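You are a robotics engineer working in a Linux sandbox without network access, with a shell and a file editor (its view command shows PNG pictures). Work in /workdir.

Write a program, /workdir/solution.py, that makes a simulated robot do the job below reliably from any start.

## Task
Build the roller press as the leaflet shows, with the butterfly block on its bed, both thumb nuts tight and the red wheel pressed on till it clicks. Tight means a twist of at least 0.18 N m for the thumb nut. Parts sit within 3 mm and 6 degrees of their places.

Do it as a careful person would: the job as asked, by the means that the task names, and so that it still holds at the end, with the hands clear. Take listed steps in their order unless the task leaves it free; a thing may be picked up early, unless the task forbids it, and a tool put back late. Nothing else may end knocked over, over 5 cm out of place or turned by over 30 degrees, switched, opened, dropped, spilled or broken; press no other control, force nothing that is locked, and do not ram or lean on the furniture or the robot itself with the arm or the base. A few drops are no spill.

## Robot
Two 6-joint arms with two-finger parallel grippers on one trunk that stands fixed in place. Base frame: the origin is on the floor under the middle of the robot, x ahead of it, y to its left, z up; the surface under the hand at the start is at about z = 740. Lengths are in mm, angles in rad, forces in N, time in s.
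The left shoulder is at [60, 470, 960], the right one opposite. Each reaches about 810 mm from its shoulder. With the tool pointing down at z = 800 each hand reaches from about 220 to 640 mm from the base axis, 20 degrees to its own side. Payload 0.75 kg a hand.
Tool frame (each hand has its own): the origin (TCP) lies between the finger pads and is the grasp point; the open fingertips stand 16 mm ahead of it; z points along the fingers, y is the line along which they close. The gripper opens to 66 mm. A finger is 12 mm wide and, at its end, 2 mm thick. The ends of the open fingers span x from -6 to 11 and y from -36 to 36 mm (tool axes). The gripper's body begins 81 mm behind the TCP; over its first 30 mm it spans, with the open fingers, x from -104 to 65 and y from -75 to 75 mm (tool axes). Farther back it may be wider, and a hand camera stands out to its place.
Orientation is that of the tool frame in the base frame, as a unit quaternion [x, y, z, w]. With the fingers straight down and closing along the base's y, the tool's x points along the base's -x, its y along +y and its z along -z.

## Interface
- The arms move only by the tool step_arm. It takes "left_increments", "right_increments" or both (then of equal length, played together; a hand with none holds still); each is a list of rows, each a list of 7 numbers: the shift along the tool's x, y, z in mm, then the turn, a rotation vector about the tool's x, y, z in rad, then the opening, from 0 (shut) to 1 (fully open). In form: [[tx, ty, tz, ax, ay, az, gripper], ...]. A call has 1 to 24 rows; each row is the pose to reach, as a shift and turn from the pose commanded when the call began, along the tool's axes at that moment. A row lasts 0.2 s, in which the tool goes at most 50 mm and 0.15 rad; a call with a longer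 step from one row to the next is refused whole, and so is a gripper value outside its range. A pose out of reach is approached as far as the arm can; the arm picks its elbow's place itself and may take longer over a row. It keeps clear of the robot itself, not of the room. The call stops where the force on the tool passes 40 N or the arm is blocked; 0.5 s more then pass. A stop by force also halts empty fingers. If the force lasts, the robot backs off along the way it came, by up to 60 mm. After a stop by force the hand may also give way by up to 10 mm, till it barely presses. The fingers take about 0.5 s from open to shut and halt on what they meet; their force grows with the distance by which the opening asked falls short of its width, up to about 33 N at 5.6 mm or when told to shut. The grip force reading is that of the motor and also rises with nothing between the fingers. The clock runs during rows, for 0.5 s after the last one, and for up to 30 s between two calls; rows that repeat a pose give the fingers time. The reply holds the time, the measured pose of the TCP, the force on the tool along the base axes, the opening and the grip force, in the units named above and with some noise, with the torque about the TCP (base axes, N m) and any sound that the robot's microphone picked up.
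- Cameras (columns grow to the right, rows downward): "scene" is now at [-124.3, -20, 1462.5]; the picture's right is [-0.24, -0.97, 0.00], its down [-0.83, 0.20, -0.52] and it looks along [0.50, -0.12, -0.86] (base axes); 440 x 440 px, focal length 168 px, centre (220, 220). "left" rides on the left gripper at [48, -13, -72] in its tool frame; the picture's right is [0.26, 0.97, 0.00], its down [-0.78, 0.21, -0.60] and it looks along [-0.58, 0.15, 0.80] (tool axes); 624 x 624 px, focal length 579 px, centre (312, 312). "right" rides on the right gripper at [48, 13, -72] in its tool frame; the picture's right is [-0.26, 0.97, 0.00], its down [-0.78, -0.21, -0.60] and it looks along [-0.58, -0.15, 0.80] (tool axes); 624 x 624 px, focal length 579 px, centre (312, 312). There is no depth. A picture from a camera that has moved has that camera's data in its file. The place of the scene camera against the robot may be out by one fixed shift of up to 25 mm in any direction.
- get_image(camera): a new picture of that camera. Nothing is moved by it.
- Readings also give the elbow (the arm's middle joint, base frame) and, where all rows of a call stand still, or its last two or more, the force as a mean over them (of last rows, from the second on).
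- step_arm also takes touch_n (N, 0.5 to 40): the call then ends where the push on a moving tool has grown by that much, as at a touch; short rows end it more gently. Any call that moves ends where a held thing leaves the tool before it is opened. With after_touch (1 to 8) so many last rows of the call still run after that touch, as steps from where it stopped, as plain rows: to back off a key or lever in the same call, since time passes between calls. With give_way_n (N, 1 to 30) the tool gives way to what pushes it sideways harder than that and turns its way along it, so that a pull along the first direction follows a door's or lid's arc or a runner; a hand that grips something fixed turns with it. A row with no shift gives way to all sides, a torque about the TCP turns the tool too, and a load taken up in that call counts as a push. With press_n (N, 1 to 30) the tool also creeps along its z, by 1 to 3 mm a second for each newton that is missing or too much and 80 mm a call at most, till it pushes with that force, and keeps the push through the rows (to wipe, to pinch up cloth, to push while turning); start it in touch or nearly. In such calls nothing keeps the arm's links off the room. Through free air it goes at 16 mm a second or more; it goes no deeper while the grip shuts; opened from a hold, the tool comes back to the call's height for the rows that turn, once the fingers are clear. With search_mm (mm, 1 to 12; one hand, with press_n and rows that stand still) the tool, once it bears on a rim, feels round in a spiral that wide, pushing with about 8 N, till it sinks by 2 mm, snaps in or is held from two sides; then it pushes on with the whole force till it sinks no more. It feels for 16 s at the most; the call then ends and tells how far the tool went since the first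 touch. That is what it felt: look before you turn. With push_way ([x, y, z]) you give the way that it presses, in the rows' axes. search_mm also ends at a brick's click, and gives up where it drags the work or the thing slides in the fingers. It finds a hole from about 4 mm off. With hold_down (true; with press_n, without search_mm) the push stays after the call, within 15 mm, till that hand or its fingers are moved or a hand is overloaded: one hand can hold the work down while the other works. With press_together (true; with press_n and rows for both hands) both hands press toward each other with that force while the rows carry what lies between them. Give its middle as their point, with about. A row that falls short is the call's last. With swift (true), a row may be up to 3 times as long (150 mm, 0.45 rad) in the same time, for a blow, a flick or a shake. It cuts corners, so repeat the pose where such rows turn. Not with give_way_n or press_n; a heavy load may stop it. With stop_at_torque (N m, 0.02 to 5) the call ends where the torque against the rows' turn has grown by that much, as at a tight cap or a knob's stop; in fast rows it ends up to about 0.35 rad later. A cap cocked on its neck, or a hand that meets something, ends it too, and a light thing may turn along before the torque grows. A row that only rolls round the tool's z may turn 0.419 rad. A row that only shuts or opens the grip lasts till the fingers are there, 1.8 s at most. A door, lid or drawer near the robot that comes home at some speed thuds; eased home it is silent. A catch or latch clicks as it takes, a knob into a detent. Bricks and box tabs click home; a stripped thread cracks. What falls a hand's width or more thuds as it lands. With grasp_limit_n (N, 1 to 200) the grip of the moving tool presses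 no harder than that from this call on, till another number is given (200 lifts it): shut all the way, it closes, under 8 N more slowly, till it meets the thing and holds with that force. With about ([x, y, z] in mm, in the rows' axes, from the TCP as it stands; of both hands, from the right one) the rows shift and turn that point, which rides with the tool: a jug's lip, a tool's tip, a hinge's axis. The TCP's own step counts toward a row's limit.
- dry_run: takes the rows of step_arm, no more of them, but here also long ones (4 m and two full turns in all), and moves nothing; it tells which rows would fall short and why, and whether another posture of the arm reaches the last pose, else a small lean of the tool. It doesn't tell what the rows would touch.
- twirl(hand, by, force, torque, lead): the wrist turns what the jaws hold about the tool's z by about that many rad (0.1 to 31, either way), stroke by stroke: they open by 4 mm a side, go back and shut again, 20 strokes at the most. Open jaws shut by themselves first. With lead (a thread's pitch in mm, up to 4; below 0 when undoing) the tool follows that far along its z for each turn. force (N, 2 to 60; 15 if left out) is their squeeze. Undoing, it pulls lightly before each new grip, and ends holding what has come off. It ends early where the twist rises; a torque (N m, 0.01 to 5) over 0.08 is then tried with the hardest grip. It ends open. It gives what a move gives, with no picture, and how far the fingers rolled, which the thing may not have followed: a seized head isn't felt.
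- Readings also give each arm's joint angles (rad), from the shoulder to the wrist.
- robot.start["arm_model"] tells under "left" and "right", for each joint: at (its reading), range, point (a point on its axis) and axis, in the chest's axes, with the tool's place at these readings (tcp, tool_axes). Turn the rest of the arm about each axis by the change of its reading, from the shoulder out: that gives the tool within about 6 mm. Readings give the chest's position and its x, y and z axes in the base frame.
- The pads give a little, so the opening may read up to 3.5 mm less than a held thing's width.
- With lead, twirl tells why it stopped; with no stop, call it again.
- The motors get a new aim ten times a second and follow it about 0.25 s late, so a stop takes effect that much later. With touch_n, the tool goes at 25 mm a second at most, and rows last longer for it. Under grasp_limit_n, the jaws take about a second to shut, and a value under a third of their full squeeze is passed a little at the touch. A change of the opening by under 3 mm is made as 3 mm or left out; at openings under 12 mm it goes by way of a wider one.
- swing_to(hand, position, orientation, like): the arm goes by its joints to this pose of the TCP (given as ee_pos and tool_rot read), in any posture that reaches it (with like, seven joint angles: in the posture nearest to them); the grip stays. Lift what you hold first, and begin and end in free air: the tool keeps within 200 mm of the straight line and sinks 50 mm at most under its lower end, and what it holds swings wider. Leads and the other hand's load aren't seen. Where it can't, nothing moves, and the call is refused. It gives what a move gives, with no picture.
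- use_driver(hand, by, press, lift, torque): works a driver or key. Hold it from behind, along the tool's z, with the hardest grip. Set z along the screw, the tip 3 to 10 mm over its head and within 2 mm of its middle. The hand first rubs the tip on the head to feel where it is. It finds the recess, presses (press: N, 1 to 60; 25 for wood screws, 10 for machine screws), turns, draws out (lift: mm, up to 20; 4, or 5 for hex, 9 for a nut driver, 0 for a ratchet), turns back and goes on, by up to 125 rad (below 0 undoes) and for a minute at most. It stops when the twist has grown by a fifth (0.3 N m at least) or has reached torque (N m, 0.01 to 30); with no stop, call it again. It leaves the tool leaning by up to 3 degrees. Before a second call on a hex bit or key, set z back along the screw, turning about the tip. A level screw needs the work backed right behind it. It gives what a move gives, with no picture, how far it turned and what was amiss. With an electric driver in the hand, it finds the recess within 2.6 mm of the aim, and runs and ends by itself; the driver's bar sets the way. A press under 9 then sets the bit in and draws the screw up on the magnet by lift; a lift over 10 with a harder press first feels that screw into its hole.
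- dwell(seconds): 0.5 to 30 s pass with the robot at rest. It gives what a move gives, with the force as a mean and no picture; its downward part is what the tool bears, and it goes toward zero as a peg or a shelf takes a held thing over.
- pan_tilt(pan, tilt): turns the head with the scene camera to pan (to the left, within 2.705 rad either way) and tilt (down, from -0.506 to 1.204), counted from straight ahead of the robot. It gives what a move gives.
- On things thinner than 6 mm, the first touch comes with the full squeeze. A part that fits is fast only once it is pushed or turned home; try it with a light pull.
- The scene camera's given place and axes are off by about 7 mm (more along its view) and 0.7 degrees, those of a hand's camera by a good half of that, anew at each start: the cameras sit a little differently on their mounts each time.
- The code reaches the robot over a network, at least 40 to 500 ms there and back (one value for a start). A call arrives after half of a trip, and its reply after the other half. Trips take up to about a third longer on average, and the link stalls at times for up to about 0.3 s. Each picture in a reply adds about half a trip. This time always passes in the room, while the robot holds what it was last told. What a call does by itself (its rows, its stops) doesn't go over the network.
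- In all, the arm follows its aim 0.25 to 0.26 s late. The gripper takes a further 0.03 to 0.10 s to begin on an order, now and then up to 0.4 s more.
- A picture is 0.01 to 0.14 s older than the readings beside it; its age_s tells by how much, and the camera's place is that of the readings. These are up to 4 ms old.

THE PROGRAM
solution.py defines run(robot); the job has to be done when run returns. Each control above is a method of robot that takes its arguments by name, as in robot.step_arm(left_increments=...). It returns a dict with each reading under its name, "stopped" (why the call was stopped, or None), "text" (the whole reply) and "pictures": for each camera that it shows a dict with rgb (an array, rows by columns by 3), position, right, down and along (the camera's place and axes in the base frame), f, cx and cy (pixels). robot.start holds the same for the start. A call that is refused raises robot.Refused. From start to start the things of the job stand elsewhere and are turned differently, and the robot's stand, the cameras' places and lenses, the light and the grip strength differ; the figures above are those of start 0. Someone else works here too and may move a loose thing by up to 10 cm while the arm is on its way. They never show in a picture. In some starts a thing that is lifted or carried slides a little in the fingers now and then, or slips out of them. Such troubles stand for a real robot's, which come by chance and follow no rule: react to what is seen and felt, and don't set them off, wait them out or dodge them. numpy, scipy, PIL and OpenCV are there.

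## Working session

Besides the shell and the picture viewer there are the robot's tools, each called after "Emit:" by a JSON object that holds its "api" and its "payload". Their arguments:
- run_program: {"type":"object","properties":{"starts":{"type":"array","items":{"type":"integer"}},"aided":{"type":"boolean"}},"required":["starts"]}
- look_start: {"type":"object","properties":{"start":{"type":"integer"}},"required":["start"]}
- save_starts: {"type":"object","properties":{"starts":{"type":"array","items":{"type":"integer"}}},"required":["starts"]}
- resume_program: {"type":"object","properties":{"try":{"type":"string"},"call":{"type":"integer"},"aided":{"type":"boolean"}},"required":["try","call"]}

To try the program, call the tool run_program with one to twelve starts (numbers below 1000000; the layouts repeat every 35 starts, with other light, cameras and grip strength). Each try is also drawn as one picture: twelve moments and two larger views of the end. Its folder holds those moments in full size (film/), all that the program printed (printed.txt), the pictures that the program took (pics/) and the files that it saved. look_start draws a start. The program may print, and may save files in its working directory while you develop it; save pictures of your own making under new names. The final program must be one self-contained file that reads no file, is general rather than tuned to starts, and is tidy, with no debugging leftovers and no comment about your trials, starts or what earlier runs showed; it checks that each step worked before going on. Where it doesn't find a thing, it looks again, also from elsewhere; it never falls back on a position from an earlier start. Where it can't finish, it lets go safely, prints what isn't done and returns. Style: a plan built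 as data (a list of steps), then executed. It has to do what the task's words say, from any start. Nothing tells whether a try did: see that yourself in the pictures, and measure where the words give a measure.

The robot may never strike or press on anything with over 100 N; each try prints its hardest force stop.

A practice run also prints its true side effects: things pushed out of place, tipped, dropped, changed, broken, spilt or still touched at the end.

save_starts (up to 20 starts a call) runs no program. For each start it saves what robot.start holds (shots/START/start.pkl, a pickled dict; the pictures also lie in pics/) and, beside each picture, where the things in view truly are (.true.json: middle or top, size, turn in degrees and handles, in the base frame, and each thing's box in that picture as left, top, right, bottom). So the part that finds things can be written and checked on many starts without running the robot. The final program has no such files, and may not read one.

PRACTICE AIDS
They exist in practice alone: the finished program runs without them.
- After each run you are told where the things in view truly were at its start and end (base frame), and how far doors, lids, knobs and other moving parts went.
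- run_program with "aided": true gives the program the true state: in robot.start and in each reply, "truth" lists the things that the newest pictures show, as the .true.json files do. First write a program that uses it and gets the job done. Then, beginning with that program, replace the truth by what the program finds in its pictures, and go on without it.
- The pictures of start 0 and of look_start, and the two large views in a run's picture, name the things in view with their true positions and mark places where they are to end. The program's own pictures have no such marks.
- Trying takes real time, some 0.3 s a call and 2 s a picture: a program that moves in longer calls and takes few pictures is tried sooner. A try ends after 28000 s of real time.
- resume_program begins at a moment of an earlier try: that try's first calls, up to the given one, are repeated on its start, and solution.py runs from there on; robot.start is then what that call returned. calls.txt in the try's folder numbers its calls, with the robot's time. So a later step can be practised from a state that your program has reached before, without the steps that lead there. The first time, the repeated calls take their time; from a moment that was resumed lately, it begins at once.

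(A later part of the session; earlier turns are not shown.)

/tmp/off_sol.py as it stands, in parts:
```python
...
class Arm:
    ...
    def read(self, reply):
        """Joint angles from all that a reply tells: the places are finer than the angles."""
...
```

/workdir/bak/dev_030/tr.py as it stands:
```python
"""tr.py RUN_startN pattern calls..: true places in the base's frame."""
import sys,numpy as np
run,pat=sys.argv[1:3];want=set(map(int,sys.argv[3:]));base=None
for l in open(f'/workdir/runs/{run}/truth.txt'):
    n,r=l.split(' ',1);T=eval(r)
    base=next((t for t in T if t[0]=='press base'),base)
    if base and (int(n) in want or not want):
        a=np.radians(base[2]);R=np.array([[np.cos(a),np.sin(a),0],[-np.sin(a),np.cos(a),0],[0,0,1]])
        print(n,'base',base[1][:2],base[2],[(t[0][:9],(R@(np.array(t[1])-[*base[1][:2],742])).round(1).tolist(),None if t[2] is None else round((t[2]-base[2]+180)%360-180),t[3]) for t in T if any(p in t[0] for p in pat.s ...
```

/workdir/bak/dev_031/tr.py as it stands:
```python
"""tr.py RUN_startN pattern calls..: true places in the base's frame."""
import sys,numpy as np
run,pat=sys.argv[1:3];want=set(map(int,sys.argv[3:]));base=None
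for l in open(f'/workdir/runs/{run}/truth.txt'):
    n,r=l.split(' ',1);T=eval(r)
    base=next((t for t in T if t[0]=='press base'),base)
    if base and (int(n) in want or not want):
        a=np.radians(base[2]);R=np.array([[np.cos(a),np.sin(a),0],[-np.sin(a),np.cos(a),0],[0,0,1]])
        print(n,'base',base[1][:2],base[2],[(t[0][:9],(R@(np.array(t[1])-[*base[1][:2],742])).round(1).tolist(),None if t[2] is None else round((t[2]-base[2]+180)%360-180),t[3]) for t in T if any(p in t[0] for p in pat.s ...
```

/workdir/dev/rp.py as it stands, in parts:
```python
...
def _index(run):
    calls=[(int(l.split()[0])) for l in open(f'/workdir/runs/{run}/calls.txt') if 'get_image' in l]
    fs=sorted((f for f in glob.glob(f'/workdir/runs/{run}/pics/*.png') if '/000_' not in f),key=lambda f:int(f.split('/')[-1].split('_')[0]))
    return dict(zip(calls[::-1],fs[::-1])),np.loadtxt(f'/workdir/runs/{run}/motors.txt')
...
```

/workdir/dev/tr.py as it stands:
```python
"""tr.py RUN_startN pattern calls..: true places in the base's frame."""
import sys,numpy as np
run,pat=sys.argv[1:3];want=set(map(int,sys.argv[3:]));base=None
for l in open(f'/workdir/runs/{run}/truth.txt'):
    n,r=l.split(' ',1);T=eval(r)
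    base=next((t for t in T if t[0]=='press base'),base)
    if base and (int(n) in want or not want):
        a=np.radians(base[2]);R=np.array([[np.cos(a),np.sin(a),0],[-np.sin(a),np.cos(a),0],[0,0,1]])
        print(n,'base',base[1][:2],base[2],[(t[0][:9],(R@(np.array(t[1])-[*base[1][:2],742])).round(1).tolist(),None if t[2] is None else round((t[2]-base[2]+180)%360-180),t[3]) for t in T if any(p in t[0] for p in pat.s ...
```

```bash
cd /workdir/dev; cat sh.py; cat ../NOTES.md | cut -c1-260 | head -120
```

```text
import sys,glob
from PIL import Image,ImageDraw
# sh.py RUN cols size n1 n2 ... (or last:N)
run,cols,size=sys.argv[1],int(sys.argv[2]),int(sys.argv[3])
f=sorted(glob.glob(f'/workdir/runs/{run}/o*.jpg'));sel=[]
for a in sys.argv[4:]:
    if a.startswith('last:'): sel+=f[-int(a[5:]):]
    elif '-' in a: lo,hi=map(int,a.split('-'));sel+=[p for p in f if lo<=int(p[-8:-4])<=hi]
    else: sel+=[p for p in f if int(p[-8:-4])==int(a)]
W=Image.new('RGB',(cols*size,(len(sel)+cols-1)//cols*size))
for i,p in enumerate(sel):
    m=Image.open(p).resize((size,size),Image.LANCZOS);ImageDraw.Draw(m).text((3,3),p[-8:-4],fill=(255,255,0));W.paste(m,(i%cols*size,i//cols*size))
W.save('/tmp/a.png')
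```

```bash
cd /workdir/dev; cat body.py; cat parts.py
```

```text
from arm import *


class Trouble(Exception):
    """Something did not go as planned; the step may be tried again."""


class Body:
    """Moves the arms and keeps their readings up to date."""

    def __init__(self, robot):
        self.robot, self.belief = robot, Belief()
        self.arms = [Arm(name, self.belief, robot.start) for name in ("left", "right")]
        self.left, self.right = self.arms
        self.reply, self.clicks = robot.start, 0

    def other(self, arm):
        return self.right if arm is self.left else self.left

    def note(self, reply):
        self.reply = reply
        self.clicks += "click" in reply["text"] or "snap" in reply["text"]
        for arm in self.arms:
            arm.read(reply)
        return reply

    def send(self, aims):
        """Sends rows of aims for one arm or both."""
        for first in range(0, max(map(len, aims.values())), 24):
            batch = {arm: rows[first:first + 24] for arm, rows in aims.items()}
            rows = {arm.name + "_increments": arm.rows(batch[arm], arm.opening) for arm in batch}
            reply = self.note(self.robot.step_arm(**rows))
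            if reply["stopped"]:
                for arm in self.arms:
                    arm.aim, arm.adrift = arm.q, True
                raise Trouble(reply["stopped"])
            for arm in batch:
                arm.arrive(batch[arm], reply["text"])
            if "out of reach" in reply["text"]:
                raise Trouble("the arm fell short of its pose")

    def regain(self, arm):
        """Sets the aim anew, to where the arm is, after the robot has changed it by itself. For free air only."""
        aim = arm.at_ease()
        T = arm.shoulder @ chain(aim)[-1]
        self.note(self.robot.swing_to(hand=arm.name, position=T[:3, 3].tolist(),
                                      orientation=Rotation.from_matrix(T[:3, :3]).as_quat().tolist(),
                                      like=np.insert(aim * arm.signs, 2, 0).tolist()))
        arm.aim, arm.way, arm.adrift = aim, np.zeros(6), False

    def follow(self, arm, path, speed=30.0, load=0):
        """Moves along a path of joint angles."""
        if np.isnan(path).any():
            raise Trouble("a pose is out of reach")
        aims, arm.way = arm.aims(paced([arm.q, *path], speed), load)
        self.send({arm: aims})

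    def line(self, arm, T, speed=12.0):
        """Moves the tool straight to a pose."""
        self.follow(arm, arm.joints(np.array([between(arm.tool(), T, k / 6) for k in range(1, 7)])), speed)

    def retreat(self, arm, by):
        """Shifts the tool, and leans it toward the shoulder as far as the arm's reach calls for."""
        T = arm.tool()
        axis = unit(np.cross((0, 0, 1), (arm.shoulder - T)[:3, 3])) @ T[:3, :3]
        goals = np.array([shifted(T @ twist(np.r_[0, 0, 0, axis * lean]), by) for lean in (0, 0.1, 0.2, 0.35)])
        self.line(arm, goals[np.isnan(arm.joints(goals)[:, 0]).argmin()], 7)

    def advance(self, arm, point, target, way):
        """Takes a point of the tool to a target ahead. If the hand points that way, the light joints alone steer."""
        T = arm.tool()
        by, steers = target - apply(T, point), T[:3, 2] @ way > 0.67
        q = arm.joints(shifted(T, way * (by @ way) if steers else by))
        if steers and not np.isnan(q).any():
            q += arm.swerve(q, point, target - apply(arm.tool(q), point), way)
        self.follow(arm, [q], 4.0)

    def strive(self, aims):
        """Shifts the aims of one arm or both, in step."""
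        count = max(len(paced([arm.aim, aim], 12)) for arm, aim in aims.items())
        self.send({arm: np.linspace(arm.aim, aim, count + 1)[1:] for arm, aim in aims.items()})

    def relax(self, *arms):
        self.strive({arm: arm.at_ease() for arm in arms})

    def roll(self, arm, angle):
        """Turns a hand about its own axis, by at most half a turn, till its last joint aims at an angle."""
        count = int(abs(angle - arm.aim[5]) / 0.35) + 1
        self.send({arm: np.linspace(arm.aim, [*arm.aim[:5], angle], count + 1)[1:]})

    def orbit(self, arm, angle, point, axis):
        """Turns a hand about an axis through a point of the tool, till its last joint aims at an angle."""
        count = int(abs(angle - arm.aim[5]) / 0.141) + 1
        turns = np.linspace(0, angle - arm.aim[5], count + 1)[1:, None] * np.eye(6)[5]
        drifts = apply(arm.tool(), point) - [apply(arm.tool(arm.q + turn), point) for turn in turns]
        self.send({arm: [arm.aim + turn + arm.swerve(arm.q + turn, point, drift, axis) for turn, drift in zip(turns, drifts)]})

    def grip(self, arm, opening):
        arm.opening = opening
        self.send({arm: [arm.aim]})
from shape import *
from belief import *

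UP = (0, 0, 1)
UPRIGHT = np.eye(3)
ON_SIDES = (UPRIGHT, rot("y", 90), rot("x", 90), rot("x", 180))
RODS = ((68, 16), (-68, -16))


def flat(outline, axis, at):
    return np.insert(np.array(outline, float), axis, at, axis=1)


def base_shape():
    outline = rounded(85, 70, 8)
    end = prism(np.vstack([outline[outline[:, 0] > 0], [(54.5, 70), (54.5, -70)]]), 2, 0, 20)
    plate = (mirrored([end] + mirrored([box(20.5, 54.5, 28.5, 70, 0, 20)], 1), 0)
             + mirrored([box(-20.5, 20.5, 56.5, 70, 0, 20), box(-20.5, 20.5, 28.5, 43.5, 0, 20)], 1)
             + [box(-39.5, 39.5, -28.5, 28.5, 0, 20), box(-54.5, 54.5, -70, 70, 0, 8)])
    rods = [np.vstack([prism(circle(4, x, y, 16), 2, 20, 125), flat(circle(3, x, y, 16), 2, 128)]) for x, y in RODS]
    label = flat([(-76, -62.7), (-32, -62.7), (-32, -46.3), (-76, -46.3)], 2, 20)
    return Shape(plate + rods, ["green"] * len(plate) + [""], [(label, UP, "warm")], step=3)


def cheek_shape():
    prong = prism([(8.1, 26), (28, 26), (28, 100), (10.1, 100), (8.1, 98)], 0, -7, 7)
    return Shape(mirrored([prong], 1) + [box(-7, 7, -28, 28, 0, 26)], ["green"])


def rest_shape():
    head = prism([(-20, 33), (20, 33), (34, 48), (34, 55), (-34, 55), (-34, 48)], 1, -6, 6)
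    ear = prism([(29, 55), (34, 55), (34, 61), (30.6, 61), (29, 59.4)], 1, -6, 6)
    return Shape([box(-20, 20, -6, 6, 0, 33), head] + mirrored([ear], 0), ["white"])


def slider_shape(height, paint, notch_below):
    """A bearing or a pressure block: a notched body between two flanges."""
    (y0, z0), (y1, z1), y2 = (2.1, height - 10.6), (4.6, height - 7), 6.4
    halves = ([(0, 0), (7.7, 0), (7.7, z0), (0, z0)], [(y0, z0), (7.7, z0), (7.7, z1), (y1, z1)],
              [(y1, z1), (7.7, z1), (7.7, height), (y2, height)])
    pieces = [prism(half, 0, -10.5, 10.5) for half in halves] + mirrored([box(7.8, 10.5, 7.7, 13, 0, height)], 0)
    pieces = [piece * (1, 1, -1) + (0, 0, height) if notch_below else piece for piece in mirrored(pieces, 1)]
    return Shape(pieces, [paint], step=1.5)


def roller_shape(reach, paint):
    return Shape([prism(circle(15, n=32), 0, -33.2, 33.2), prism(circle(4, n=16), 0, -59.7, reach)], [paint, "steel"], spin=0)


def bed_shape():
    frame = [box(-26, 26, -79.4, -75.4, 8.2, 12), box(-26, 26, -37.4, -33.4, 8.2, 12)] + mirrored([box(22, 26, -75.4, -37.4, 8.2, 12)], 0)
    return Shape([box(-28, 28, -85, 85, 0, 8.2)] + frame, ["dark"], step=2.5)


def block_shape():
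    wing = np.array([(1.6, 8.3), (5, 11.4), (10, 13.7), (14, 13.9), (16.5, 12.7), (17.8, 10.6), (16.9, 6.2), (13.3, 1.9),
                     (8.3, -1.1), (11.6, -6.8), (12, -9.6), (10.7, -11.7), (7.6, -12.2), (4, -10.4), (2, -8.6)])
    butterfly = flat(np.vstack([wing, wing[::-1] * (-1, 1)]), 2, 13.5)
    return Shape([box(-20.8, 20.8, -17.8, 17.8, 0, 11.6)], ["warm"], [(butterfly, UP, "teal")])


def bridge_shape():
    holes = [(flat(circle(4.7, x, y, 12), 2, 10), UP, "") for x, y in RODS]
    return Shape([prism(rounded(82, 25, 6), 2, 0, 10)], ["green"], holes, step=2.5)


def nut_shape():
    rings = ((12.25, 0), (12.85, 1.4), (12.85, 12.5), (12.45, 13.9), (11.55, 15))
    return Shape([np.vstack([flat(circle(radius), 2, z) for radius, z in rings])], ["gold"], step=1.5, spin=2)


def wheel_shape():
    disc = np.vstack([prism(circle(radius, n=32), 0, -x, x) for radius, x in ((24.6, 7), (24.3, 8.2), (23.6, 9))])
    return Shape([disc], ["red"], [(flat(circle(4.4, n=12), 0, -9), (-1, 0, 0), "")], spin=0)


def finger_pieces():
    """One finger; y counts from half the opening."""
    tip = flat([(-0.7, 0), (9.2, 0), (9.2, 2), (-0.7, 2)], 2, 15.1)
    waist = flat([(-17, 4.4), (18, 4.4), (18, 21.5), (-17, 21.5)], 2, -29)
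    return [np.vstack([tip, waist]), np.vstack([waist, box(-29, 31, 6.5, 29, -62, -52)]), box(-21, 21, 8, 30, -81, -62)]


def palm_pieces(*sides):
    housing = prism([(-28, -152), (-28, -125), (-62, -122), (-95, -101), (-115, -122), (-75, -155)], 1, -23, 23)
    return [box(-24, 26, -75, 75, -107, -81), box(-28, 24, -20, 20, -200, -107), housing,
            *(box(26, 68, 0, 28 * side, -95, -66) for side in sides)]


class Kind:
    """A sort of thing: its shape, the patch of paint it is spotted by, how it may lie and be pinched."""

    def __init__(self, name, count, shape, patch, pinches=(), lies=(UPRIGHT,), same_turned=True, rocks=False, askew=180):
        self.name, self.count, self.shape, self.pinches, self.lies, self.rocks = name, count, shape, pinches, lies, rocks
        self.paint, self.girth, self.patch = patch[0], patch[1], np.array(patch[2:] or shape.middle, float)
        self.same_turned, self.fixed, self.notched = same_turned, askew < 180, lies is ON_SIDES
        self.twins = [pose(R=rot("z", yaw)) for yaw in (0, 180)[:1 + same_turned]]
        if shape.spin is not None:
            self.twins = [twin @ pose(R=rot("xyz"[shape.spin], a)) for twin in self.twins for a in range(0, 360, 15)]
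        tilts = [rot("zxz", (-a, 20, a)) for a in range(0, 360, 60) if rocks]
        turns = [rot("z", yaw) @ lie for lie in [*lies, *tilts] for yaw in range(-askew, askew + 1, 10)]
        turns = {self.looks(R): R for R in turns}.values()
        self.stances = [pose((0, 0, self.rise(pose(R=R)) - (R @ shape.middle)[2]), R) for R in turns]
        self.height = apply(self.stances[0], self.patch)[2]

    def looks(self, R):
        """A key that is the same for turns that cannot be told apart."""
        axes = slice(None) if self.shape.spin is None else self.shape.spin
        return min(tuple((R @ twin[:3, :3])[:, axes].round(1).flat) for twin in self.twins)

    def rise(self, T):
        """About how high the middle stands over the table, turned as in T."""
        return 4 - ((self.shape.corners - self.shape.middle) @ T[2, :3]).min()


def pinches(across, width, *points, cost=0.0):
    """Ways to pinch across an axis, with the fingers' ends 5 mm beyond each point."""
    return [(across, width, point, cost) for point in points]


def slider_pinches(height, other):
    return (pinches(0, 21, (0, 0, height)) + pinches(0, 21, (0, 5, height), (0, 0, other), cost=0.7)
            + pinches(1, 26, (9, 0, 14), cost=2))


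BOARD = Kind("board", 2, Shape([box(-150, 150, -125, 125, 0, 6)], ["grey"], step=5), ("grey", 130), askew=20)
LEAFLET = Kind("leaflet", 1, Shape([prism([(0, 0), (1, 0), (126, 269), (125, 269)], 1, -210, 210)], ["paper"], step=8),
               ("paper", 170), same_turned=False, askew=30)
BASE = Kind("base", 1, base_shape(), ("green", 80, 0, 0, 20), pinches(1, 13.5, (0, 63.2, 15.5), (0, -63.2, 15.5)),
            same_turned=False)
CHEEK = Kind("cheek", 2, cheek_shape(), ("green", 35), pinches(1, 56, (0, 0, 84)) + pinches(0, 14, (0, 18, 84), cost=1.5),
             (UPRIGHT, rot("y", 90)))
BEARING = Kind("bearing", 2, slider_shape(20, "gold", False), ("gold", 16),
               slider_pinches(8, 14), ON_SIDES, rocks=True)
DRIVE = Kind("drive roller", 1, roller_shape(96, "steel"), ("steel", 25, 0, 0, 0), pinches(1, 30, (2, 0, -3)),
             same_turned=False)
REST = Kind("bed rest", 2, rest_shape(), ("white", 30), pinches(1, 12, (0, 0, 47)) + pinches(1, 12, (24, 0, 50), cost=0.7)
            + pinches(0, 40, (0, 4, 11), cost=3), (UPRIGHT, rot("x", 90)))
BED = Kind("bed", 1, bed_shape(), ("dark", 45), pinches(0, 56, (0, 0, 6.5)) + pinches(0, 56, (0, -35, 6.5), (0, 35, 6.5), cost=0.5)
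           + pinches(0, 56, (0, -67, 6.5), (0, 70, 6.5), cost=3) + pinches(0, 56, (0, 0, 9), (0, -35, 9), cost=4), same_turned=False, rocks=True)
BLOCK = Kind("butterfly block", 1, block_shape(), ("teal", 14, 0, 0, 13), pinches(0, 42, (0, 0, 11)) + pinches(1, 36, (0, 0, 11)),
             same_turned=False, rocks=True)
ROLLER = Kind("top roller", 1, roller_shape(59.7, "blue"), ("blue", 25), pinches(1, 30, (0, 0, -3)))
PRESSER = Kind("pressure block", 2, slider_shape(26, "black", True), ("black", 17),
               slider_pinches(20, 14), ON_SIDES, rocks=True)
BRIDGE = Kind("bridge", 1, bridge_shape(), ("green", 45), pinches(1, 50, (0, 0, 7)) + pinches(1, 50, (25, 0, 7), cost=1))
NUT = Kind("thumb nut", 2, nut_shape(), ("gold", 13), pinches(1, 25, (0, 0, 9.5)) + pinches(1, 25, (0, 0, 12), cost=1.5), same_turned=False, rocks=True)
WHEEL = Kind("wheel", 1, wheel_shape(), ("red", 24), pinches(1, 49, (0, 0, -3)), (UPRIGHT, rot("y", 90), rot("y", -90)),
             same_turned=False)
PARTS = (BASE, WHEEL, ROLLER, BLOCK, BRIDGE, CHEEK, NUT, BEARING, BED, REST, DRIVE, PRESSER)


class Step:
    """A step of the leaflet: a part, its place on the base, and how it gets there.

    The part comes in against the direction way, guided by the part of the earlier step host (else by the base)
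    over the last travel mm. It has found the guide once it is in by bite mm, is lined up anew where the guide
    narrows, ledge mm before its place, and is let go short mm before it. In its place it has some play, in mm
    along the base's axes and in degrees. It bears on the parts of the earlier steps under, which are seen to again after it."""

    def __init__(self, kind, at, travel, host=None, short=0.0, ledge=0.0, way=UP, bite=2.2, play=((0.5, 0.5, 0.3), 1),
                 ending="seat", under=()):
        self.kind, self.place, self.travel, self.short, self.way = kind, pose(at), travel, short, np.array(way, float)
        self.host, self.bite, self.ledge, self.play, self.ending, self.under = host, bite, ledge, spread(*play), ending, under
        self.thing, self.unfastened = None, ending != "seat"
        self.seen = self.misses = self.visits = 0


def leaflet_steps():
    cheeks = [Step(CHEEK, (x, 0, 8), 12) for x in (47, -47)]
    drive = Step(DRIVE, (0, 0, 48), 64, ledge=21, play=((3, 0.4, 0.4), 0.3))
    bed = Step(BED, (0, 0, 63), 6, play=((0.8, 9, 0.3), 1))
    top = Step(ROLLER, (0, 0, 86), 26, play=((3, 0.4, 0.4), 0.3), under=[bed])
    return [
        *cheeks,
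        *(Step(BEARING, (x, 0, 34), 74, cheek) for x, cheek in zip((47, -47), cheeks)),
        drive,
        *(Step(REST, (0, y, 8), 12) for y in (50, -50)),
        bed,
        Step(BLOCK, (0, -56.4, 71), 4, bed, bite=1.5, under=[bed]),
        top,
        *(Step(PRESSER, (x, 0, 80), 28, cheek, short=9, under=[top]) for x, cheek in zip((47, -47), cheeks)),
        Step(BRIDGE, (0, 0, 108), 20.5),
        *(Step(NUT, (*rod, 118), 10, bite=1.2, ending="screw") for rod in RODS),
        Step(WHEEL, (93, 0, 48), 15, drive, way=(1, 0, 0), bite=9, ending="press_on", under=[bed]),
    ]
```

```bash
cd /workdir/dev; python3 sh.py 031_start78 4 400 60-190; python3 -c "
import glob
print([p[-8:-4] for p in sorted(glob.glob('/workdir/runs/031_start78/o*.jpg'))][:60])
print([p[-8:-4] for p in sorted(glob.glob('/workdir/runs/031_start82/o*.jpg'))][:60])"; sed -n 60,125p ../runs/031_start78/calls.txt | cut -c1-200
```

```text
['0007', '0010', '0013', '0016', '0020', '0023', '0026', '0030', '0033', '0036', '0039', '0042', '0045', '0048', '0051', '0054', '0057', '0060', '0063', '0065', '0095', '0098', '0106', '0108', '0134', '0138', '0141', '0144', '0146', '0179', '0182']
['0007', '0010', '0013', '0016', '0020', '0023', '0026', '0030', '0033', '0036', '0039', '0042', '0045', '0048', '0051', '0054', '0057', '0060', '0063', '0066', '0069', '0072', '0075', '0078', '0081', '0083', '0124', '0126', '0131', '0135', '0138', '0139', '0145', '0148', '0149', '0151', '0152', '0154', '0155', '0157', '0158', '0160', '0161', '0163', '0164', '0169', '0170', '0174', '0176', '0181', '0187', '0190', '0191', '0193', '0194', '0196', '0197', '0199', '0200', '0205']
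60 136.7 s get_image
61 154.2 s step_arm
62 155.9 s step_arm
63 156.0 s get_image
64 158.2 s step_arm
65 158.3 s get_image
66 160.1 s step_arm
67 161.4 s step_arm
68 162.5 s step_arm
69 163.9 s step_arm
70 165.7 s step_arm
71 167.8 s step_arm
72 169.6 s step_arm
73 171.2 s step_arm
74 172.9 s step_arm
75 174.3 s step_arm
76 176.1 s step_arm
77 177.7 s step_arm
78 179.5 s step_arm
79 182.4 s step_arm
80 185.0 s step_arm
81 187.7 s step_arm
82 190.3 s step_arm
83 193.2 s step_arm
84 196.0 s step_arm
85 197.6 s step_arm
86 199.5 s step_arm
87 201.4 s step_arm
88 202.8 s step_arm
89 203.8 s step_arm
90 205.3 s step_arm
91 207.7 s step_arm
92 209.0 s step_arm
93 212.0 s step_arm
94 213.4 s step_arm
95 213.6 s get_image
96 218.0 s step_arm
97 219.1 s step_arm
98 219.2 s get_image
99 223.4 s step_arm
100 224.2 s swing_to
101 228.4 s step_arm
102 229.3 s swing_to
103 247.2 s step_arm
104 249.2 s step_arm
105 251.0 s step_arm
106 251.2 s get_image
107 253.4 s step_arm
108 253.5 s get_image
109 255.3 s step_arm
110 256.9 s step_arm
111 257.9 s step_arm
112 260.6 s step_arm
113 263.8 s step_arm
114 266.5 s step_arm
115 269.3 s step_arm
116 271.9 s step_arm
117 275.0 s step_arm
118 277.7 s step_arm
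119 279.1 s step_arm
120 279.9 s step_arm
121 281.3 s step_arm
122 283.7 s step_arm
123 285.1 s step_arm
124 286.2 s step_arm
125 287.0 s step_arm
```

View /tmp/a.png

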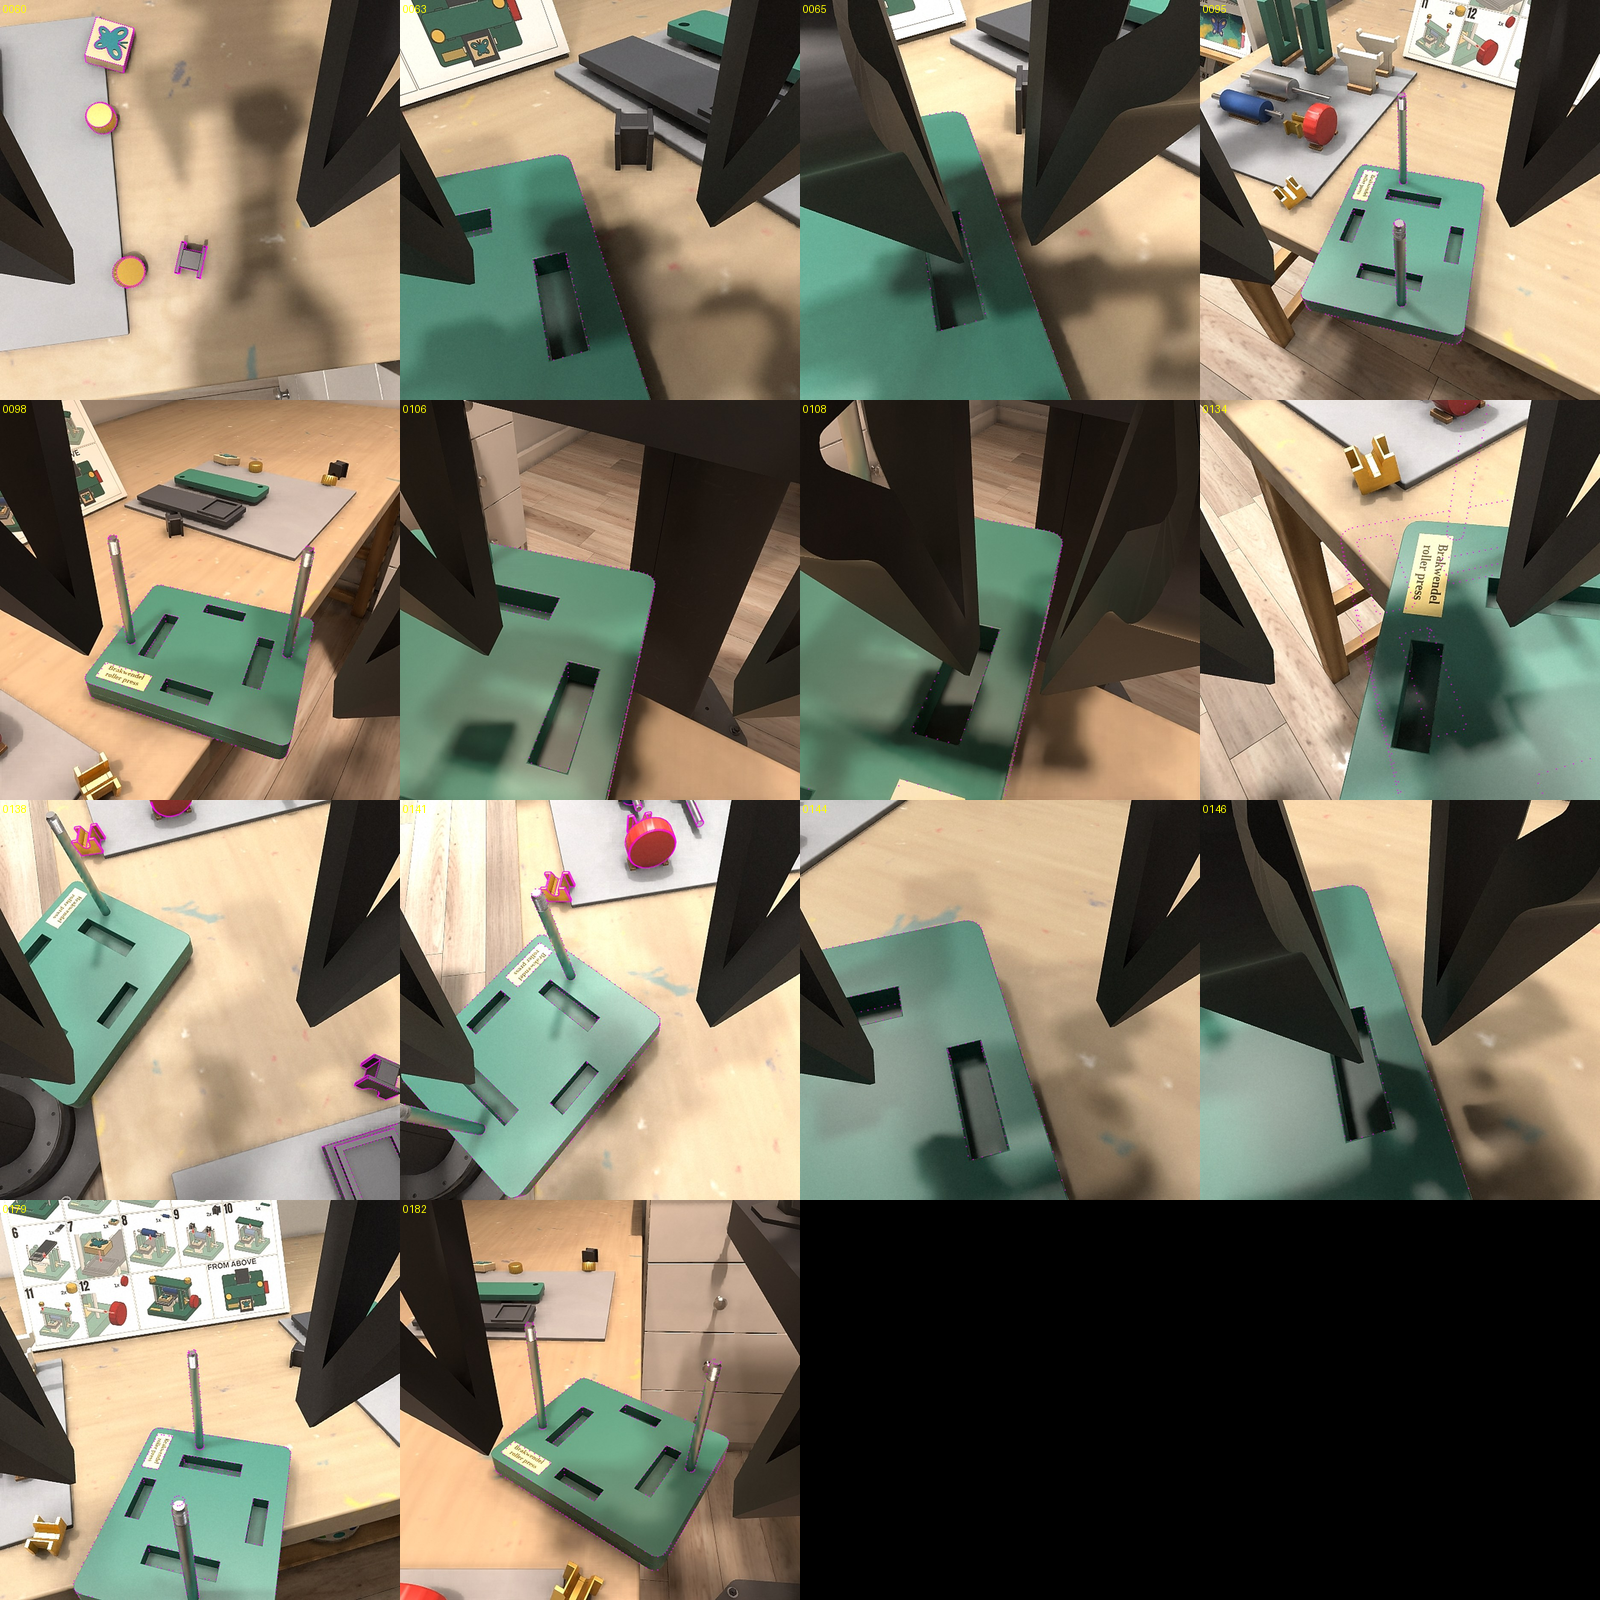

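```bash
cd /workdir/dev; cat rp.py; python3 - <<'E'
import glob
print(glob.glob('/workdir/runs/031_start78/pics/*')[:5])
E
grep -n "base" ../runs/031_start82/truth.txt | head -12 | cut -c1-220; python3 tr.py 031_start82 'base' | head -20;  python3 tr.py 031_start78 'base' | head -20
```

```text
"""Offline replay: exec(open('rp.py').read()); S=load(run,n); pic=picture(S,run,call)"""
exec(open('off.py').read())
import json
def set_arms(S,run,call):
    m=np.loadtxt(f'/workdir/runs/{run}/motors.txt')
    for a in S.body.arms:
        r=m[(m[:,0]<call)&(m[:,1]==(a.name=='left'))][-1]; a.q,a.aim,a.width=r[2:8],r[8:14],r[26]
def picture(S,run,call):
    calls=[int(l.split()[0]) for l in open(f'/workdir/runs/{run}/calls.txt') if 'get_image' in l]
    fs=sorted((f for f in glob.glob(f'/workdir/runs/{run}/pics/*.png') if '/000_' not in f),key=lambda f:int(f.split('/')[-1].split('_')[0]))
    f=fs[calls.index(call)-len(calls)]; name=f.split('_')[-1][:-4]
    set_arms(S,run,call)
    d=json.load(open(f[:-3]+'json')); L=S.lenses[getattr(S.body,name)]
    return S.world.picture(dict(rgb=np.array(Image.open(f).convert('RGB')),f=L.f,cx=L.centre[0]+.5,cy=L.centre[1]+.5),getattr(S.body,name))
def zoom(S,pic,things,k=4,half=130,gamma=.6,at=None):
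    c=pic.pixels(apply(inv(pic.pose()),things[0].middle() if at is None else at)).astype(int).clip(half,624-half)
    im=(255*(pic.rgb/255)**gamma).astype(np.uint8)[c[1]-half:c[1]+half,c[0]-half:c[0]+half]
    im=cv2.resize(im,None,fx=k,fy=k,interpolation=cv2.INTER_CUBIC); raw=im.copy()
    for t in things:
        u=pic.edge_lines(t.shape,inv(pic.pose())@t.pose(),S.world.blockers(pic,t),600)[0]
        for p in (u-c+half+.5)*k-.5: cv2.circle(im,tuple((p*16).astype(int)),16,(255,0,255),-1,cv2.LINE_AA,4)
    return raw[::-1,::-1],im[::-1,::-1]
import functools as _ft
@_ft.cache
def _index(run):
    calls=[(int(l.split()[0])) for l in open(f'/workdir/runs/{run}/calls.txt') if 'get_image' in l]
    fs=sorted((f for f in glob.glob(f'/workdir/runs/{run}/pics/*.png') if '/000_' not in f),key=lambda f:int(f.split('/')[-1].split('_')[0]))
    return dict(zip(calls[::-1],fs[::-1])),np.loadtxt(f'/workdir/runs/{run}/motors.txt')
def set_arms(S,run,call):
    m=_index(run)[1]
    for a in S.body.arms:
        r=m[(m[:,0]<call)&(m[:,1]==(a.name=='left'))]
        if len(r): r=r[-1]; a.q,a.aim,a.width=r[2:8],r[8:14],r[26]
def picture(S,run,call):
    f=_index(run)[0][call]; name=f.split('_')[-1][:-4]
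    set_arms(S,run,call); L=S.lenses[getattr(S.body,name)]
    return S.world.picture(dict(rgb=np.array(Image.open(f).convert('RGB')),f=L.f,cx=L.centre[0]+.5,cy=L.centre[1]+.5),getattr(S.body,name))
def cps(run): return sorted(int(f.split('_')[-1][:-4]) for f in glob.glob(f'/workdir/runs/{run}/cp_*.pkl'))
['/workdir/runs/031_start78/pics/213_right.png', '/workdir/runs/031_start78/pics/028_right.json', '/workdir/runs/031_start78/pics/083_right.json', '/workdir/runs/031_start78/pics/167_right.json', '/workdir/runs/031_start78/pics/049_right.json']
1:83 [('press base', [458.0, -35.0, 805.0], 29.0, 0), ('slotted cheek', [551.0, 326.0, 796.0], -90.0, 0), ('brass bearing', [483.0, 144.0, 756.0], 76.0, 0), ('bed rest', [576.0, 166.0, 777.0], -90.0, 0), ('slotted cheek'
2:126 [('press base', [326.0, -3.0, 805.0], 66.0, 0), ('slotted cheek', [551.0, 326.0, 796.0], -90.0, 0), ('bed rest', [576.0, 166.0, 777.0], -90.0, 0), ('slotted cheek', [551.0, 261.0, 796.0], -90.0, 0), ('pressure bloc
3:131 [('press base', [326.0, -3.0, 805.0], 66.0, 0), ('slotted cheek', [551.0, 326.0, 796.0], -90.0, 0), ('bed rest', [576.0, 166.0, 777.0], -90.0, 0), ('slotted cheek', [548.0, 262.0, 816.0], -90.0, 0), ('pressure bloc
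4:135 [('press base', [326.0, -3.0, 805.0], 66.0, 0), ('slotted cheek', [551.0, 326.0, 796.0], -90.0, 0), ('bed rest', [576.0, 166.0, 777.0], -90.0, 0), ('slotted cheek', [325.0, 26.0, 825.0], -92.0, 0), ('brass bearing'
5:138 [('press base', [326.0, -3.0, 805.0], 66.0, 0), ('slotted cheek', [551.0, 326.0, 796.0], -90.0, 0), ('brass bearing', [483.0, 144.0, 756.0], 76.0, 0), ('bed rest', [576.0, 166.0, 777.0], -90.0, 0), ('slotted cheek'
6:139 [('press base', [326.0, -3.0, 805.0], 66.0, 0), ('slotted cheek', [551.0, 326.0, 796.0], -90.0, 0), ('brass bearing', [483.0, 144.0, 756.0], 76.0, 0), ('bed rest', [576.0, 166.0, 777.0], -90.0, 0), ('slotted cheek'
7:145 [('press base', [326.0, -3.0, 805.0], 66.0, 0), ('slotted cheek', [551.0, 326.0, 796.0], -90.0, 0), ('brass bearing', [483.0, 144.0, 756.0], 76.0, 0), ('bed rest', [576.0, 166.0, 777.0], -90.0, 0), ('slotted cheek'
8:148 [('press base', [326.0, -3.0, 805.0], 66.0, 0), ('slotted cheek', [551.0, 326.0, 796.0], -90.0, 0), ('brass bearing', [483.0, 144.0, 756.0], 76.0, 0), ('bed rest', [576.0, 166.0, 777.0], -90.0, 0), ('slotted cheek'
9:149 [('press base', [326.0, -3.0, 805.0], 66.0, 0), ('slotted cheek', [551.0, 326.0, 796.0], -90.0, 0), ('brass bearing', [483.0, 144.0, 756.0], 76.0, 0), ('bed rest', [576.0, 166.0, 777.0], -90.0, 0), ('slotted cheek'
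10:151 [('press base', [326.0, -3.0, 805.0], 66.0, 0), ('slotted cheek', [551.0, 326.0, 796.0], -90.0, 0), ('brass bearing', [483.0, 144.0, 756.0], 76.0, 0), ('bed rest', [576.0, 166.0, 777.0], -90.0, 0), ('slotted cheek
11:152 [('press base', [326.0, -3.0, 805.0], 66.0, 0), ('slotted cheek', [551.0, 326.0, 796.0], -90.0, 0), ('brass bearing', [483.0, 144.0, 756.0], 76.0, 0), ('bed rest', [576.0, 166.0, 777.0], -90.0, 0), ('slotted cheek
12:154 [('press base', [326.0, -3.0, 805.0], 66.0, 0), ('slotted cheek', [551.0, 326.0, 796.0], -90.0, 0), ('brass bearing', [483.0, 144.0, 756.0], 76.0, 0), ('bed rest', [576.0, 166.0, 777.0], -90.0, 0), ('slotted cheek
83 base [458.0, -35.0] 29.0 [('press bas', [0.0, 0.0, 63.0], 0, 0)]
126 base [326.0, -3.0] 66.0 [('press bas', [0.0, 0.0, 63.0], 0, 0)]
131 base [326.0, -3.0] 66.0 [('press bas', [0.0, 0.0, 63.0], 0, 0)]
135 base [326.0, -3.0] 66.0 [('press bas', [0.0, 0.0, 63.0], 0, 0)]
138 base [326.0, -3.0] 66.0 [('press bas', [0.0, 0.0, 63.0], 0, 0)]
139 base [326.0, -3.0] 66.0 [('press bas', [0.0, 0.0, 63.0], 0, 0)]
145 base [326.0, -3.0] 66.0 [('press bas', [0.0, 0.0, 63.0], 0, 0)]
148 base [326.0, -3.0] 66.0 [('press bas', [0.0, 0.0, 63.0], 0, 0)]
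149 base [326.0, -3.0] 66.0 [('press bas', [0.0, 0.0, 63.0], 0, 0)]
151 base [326.0, -3.0] 66.0 [('press bas', [0.0, 0.0, 63.0], 0, 0)]
152 base [326.0, -3.0] 66.0 [('press bas', [0.0, 0.0, 63.0], 0, 0)]
154 base [326.0, -3.0] 66.0 [('press bas', [0.0, 0.0, 63.0], 0, 0)]
155 base [326.0, -3.0] 66.0 [('press bas', [0.0, 0.0, 63.0], 0, 0)]
157 base [326.0, -3.0] 66.0 [('press bas', [0.0, 0.0, 63.0], 0, 0)]
158 base [326.0, -3.0] 66.0 [('press bas', [0.0, 0.0, 63.0], 0, 0)]
160 base [326.0, -3.0] 66.0 [('press bas', [0.0, 0.0, 63.0], 0, 0)]
161 base [326.0, -3.0] 66.0 [('press bas', [0.0, 0.0, 63.0], 0, 0)]
163 base [326.0, -3.0] 66.0 [('press bas', [0.0, 0.0, 63.0], 0, 0)]
164 base [326.0, -3.0] 66.0 [('press bas', [0.0, 0.0, 63.0], 0, 0)]
169 base [326.0, -3.0] 66.0 [('press bas', [0.0, 0.0, 63.0], 0, 0)]
65 base [531.0, -43.0] 157.0 [('press bas', [0.0, 0.0, 63.0], 0, 0)]
95 base [397.0, -3.0] -165.0 [('press bas', [0.0, 0.0, 62.0], 0, 1)]
98 base [397.0, -3.0] -165.0 [('press bas', [0.0, 0.0, 62.0], 0, 1)]
108 base [397.0, -3.0] -165.0 [('press bas', [0.0, 0.0, 62.0], 0, 1)]
146 base [352.0, -35.0] -138.0 [('press bas', [0.0, 0.0, 61.0], 0, 7)]
179 base [377.0, 10.0] 151.0 [('press bas', [0.0, 0.0, 62.0], 0, 2)]
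182 base [377.0, 10.0] 151.0 [('press bas', [0.0, 0.0, 62.0], 0, 2)]
```

```bash
cd /workdir/dev; cat > /tmp/t.py <<'E'
exec(open('rp.py').read())
run='031_start78'
idx=_index(run)[0]
ims=[]
for c,box in ((95,(130,330,480,600)),(182,(100,330,600,624)),(98,(100,330,560,624)),(141,(0,200,440,624))):
    m=Image.open(idx[c]).convert('RGB').rotate(180).crop(box)
    a=(255*(np.array(m)/255)**0.5).astype(np.uint8)
    ims.append(Image.fromarray(a).resize((800,int(800*m.height/m.width)),Image.LANCZOS))
W=Image.new('RGB',(1600,1400))
for i,m in enumerate(ims): W.paste(m,(i%2*800,i//2*620))
W.save('/tmp/a.png')
E
python3 - < /tmp/t.py; grep -n "def overhang" -A6 world.py; grep -n "def middle" -A8 world.py
```

```text
269:    def overhang(self, T):
270-        """How far the base, in this pose, sticks out over the table's front edge."""
271-        return self.middle()[0] - 200 - apply(T, BASE.shape.corners)[:, 0].min()
272-
273-    def on_table(self, point):
274-        behind = [apply(inv(leaflet.pose()), point) for leaflet in self.of(LEAFLET)]
275-        return 200 < point[0] < 950 and abs(point[1]) < 750 and not any(x > -10 and abs(y) < 220 for x, y, _ in behind)
47:    def middle(self):
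48-        return apply(self.pose(), self.shape.middle)
49-
50-    def doubt(self):
51-        J = np.zeros((6, len(self.belief.cov))) if self.carrier is None else self.carrier.doubt()
52-        J[:, self.place.at] += adjoint(self.pose())
53-        return J
54-
55-    def relative(self, frame):
--
263:    def middle(self):
264-        """The middle of the work area, between the two boards."""
265-        marks = [board.middle()[:2] - (0, np.copysign(280, board.middle()[1])) for board in self.of(BOARD)]
266-        marks = marks or [base.middle()[:2] for base in self.of(BASE)] or [self.arms[0].shoulder[:2, 3] * (1, 0) + (400, 0)]
267-        return np.mean(marks, axis=0)
268-
269-    def overhang(self, T):
270-        """How far the base, in this pose, sticks out over the table's front edge."""
271-        return self.middle()[0] - 200 - apply(T, BASE.shape.corners)[:, 0].min()
```

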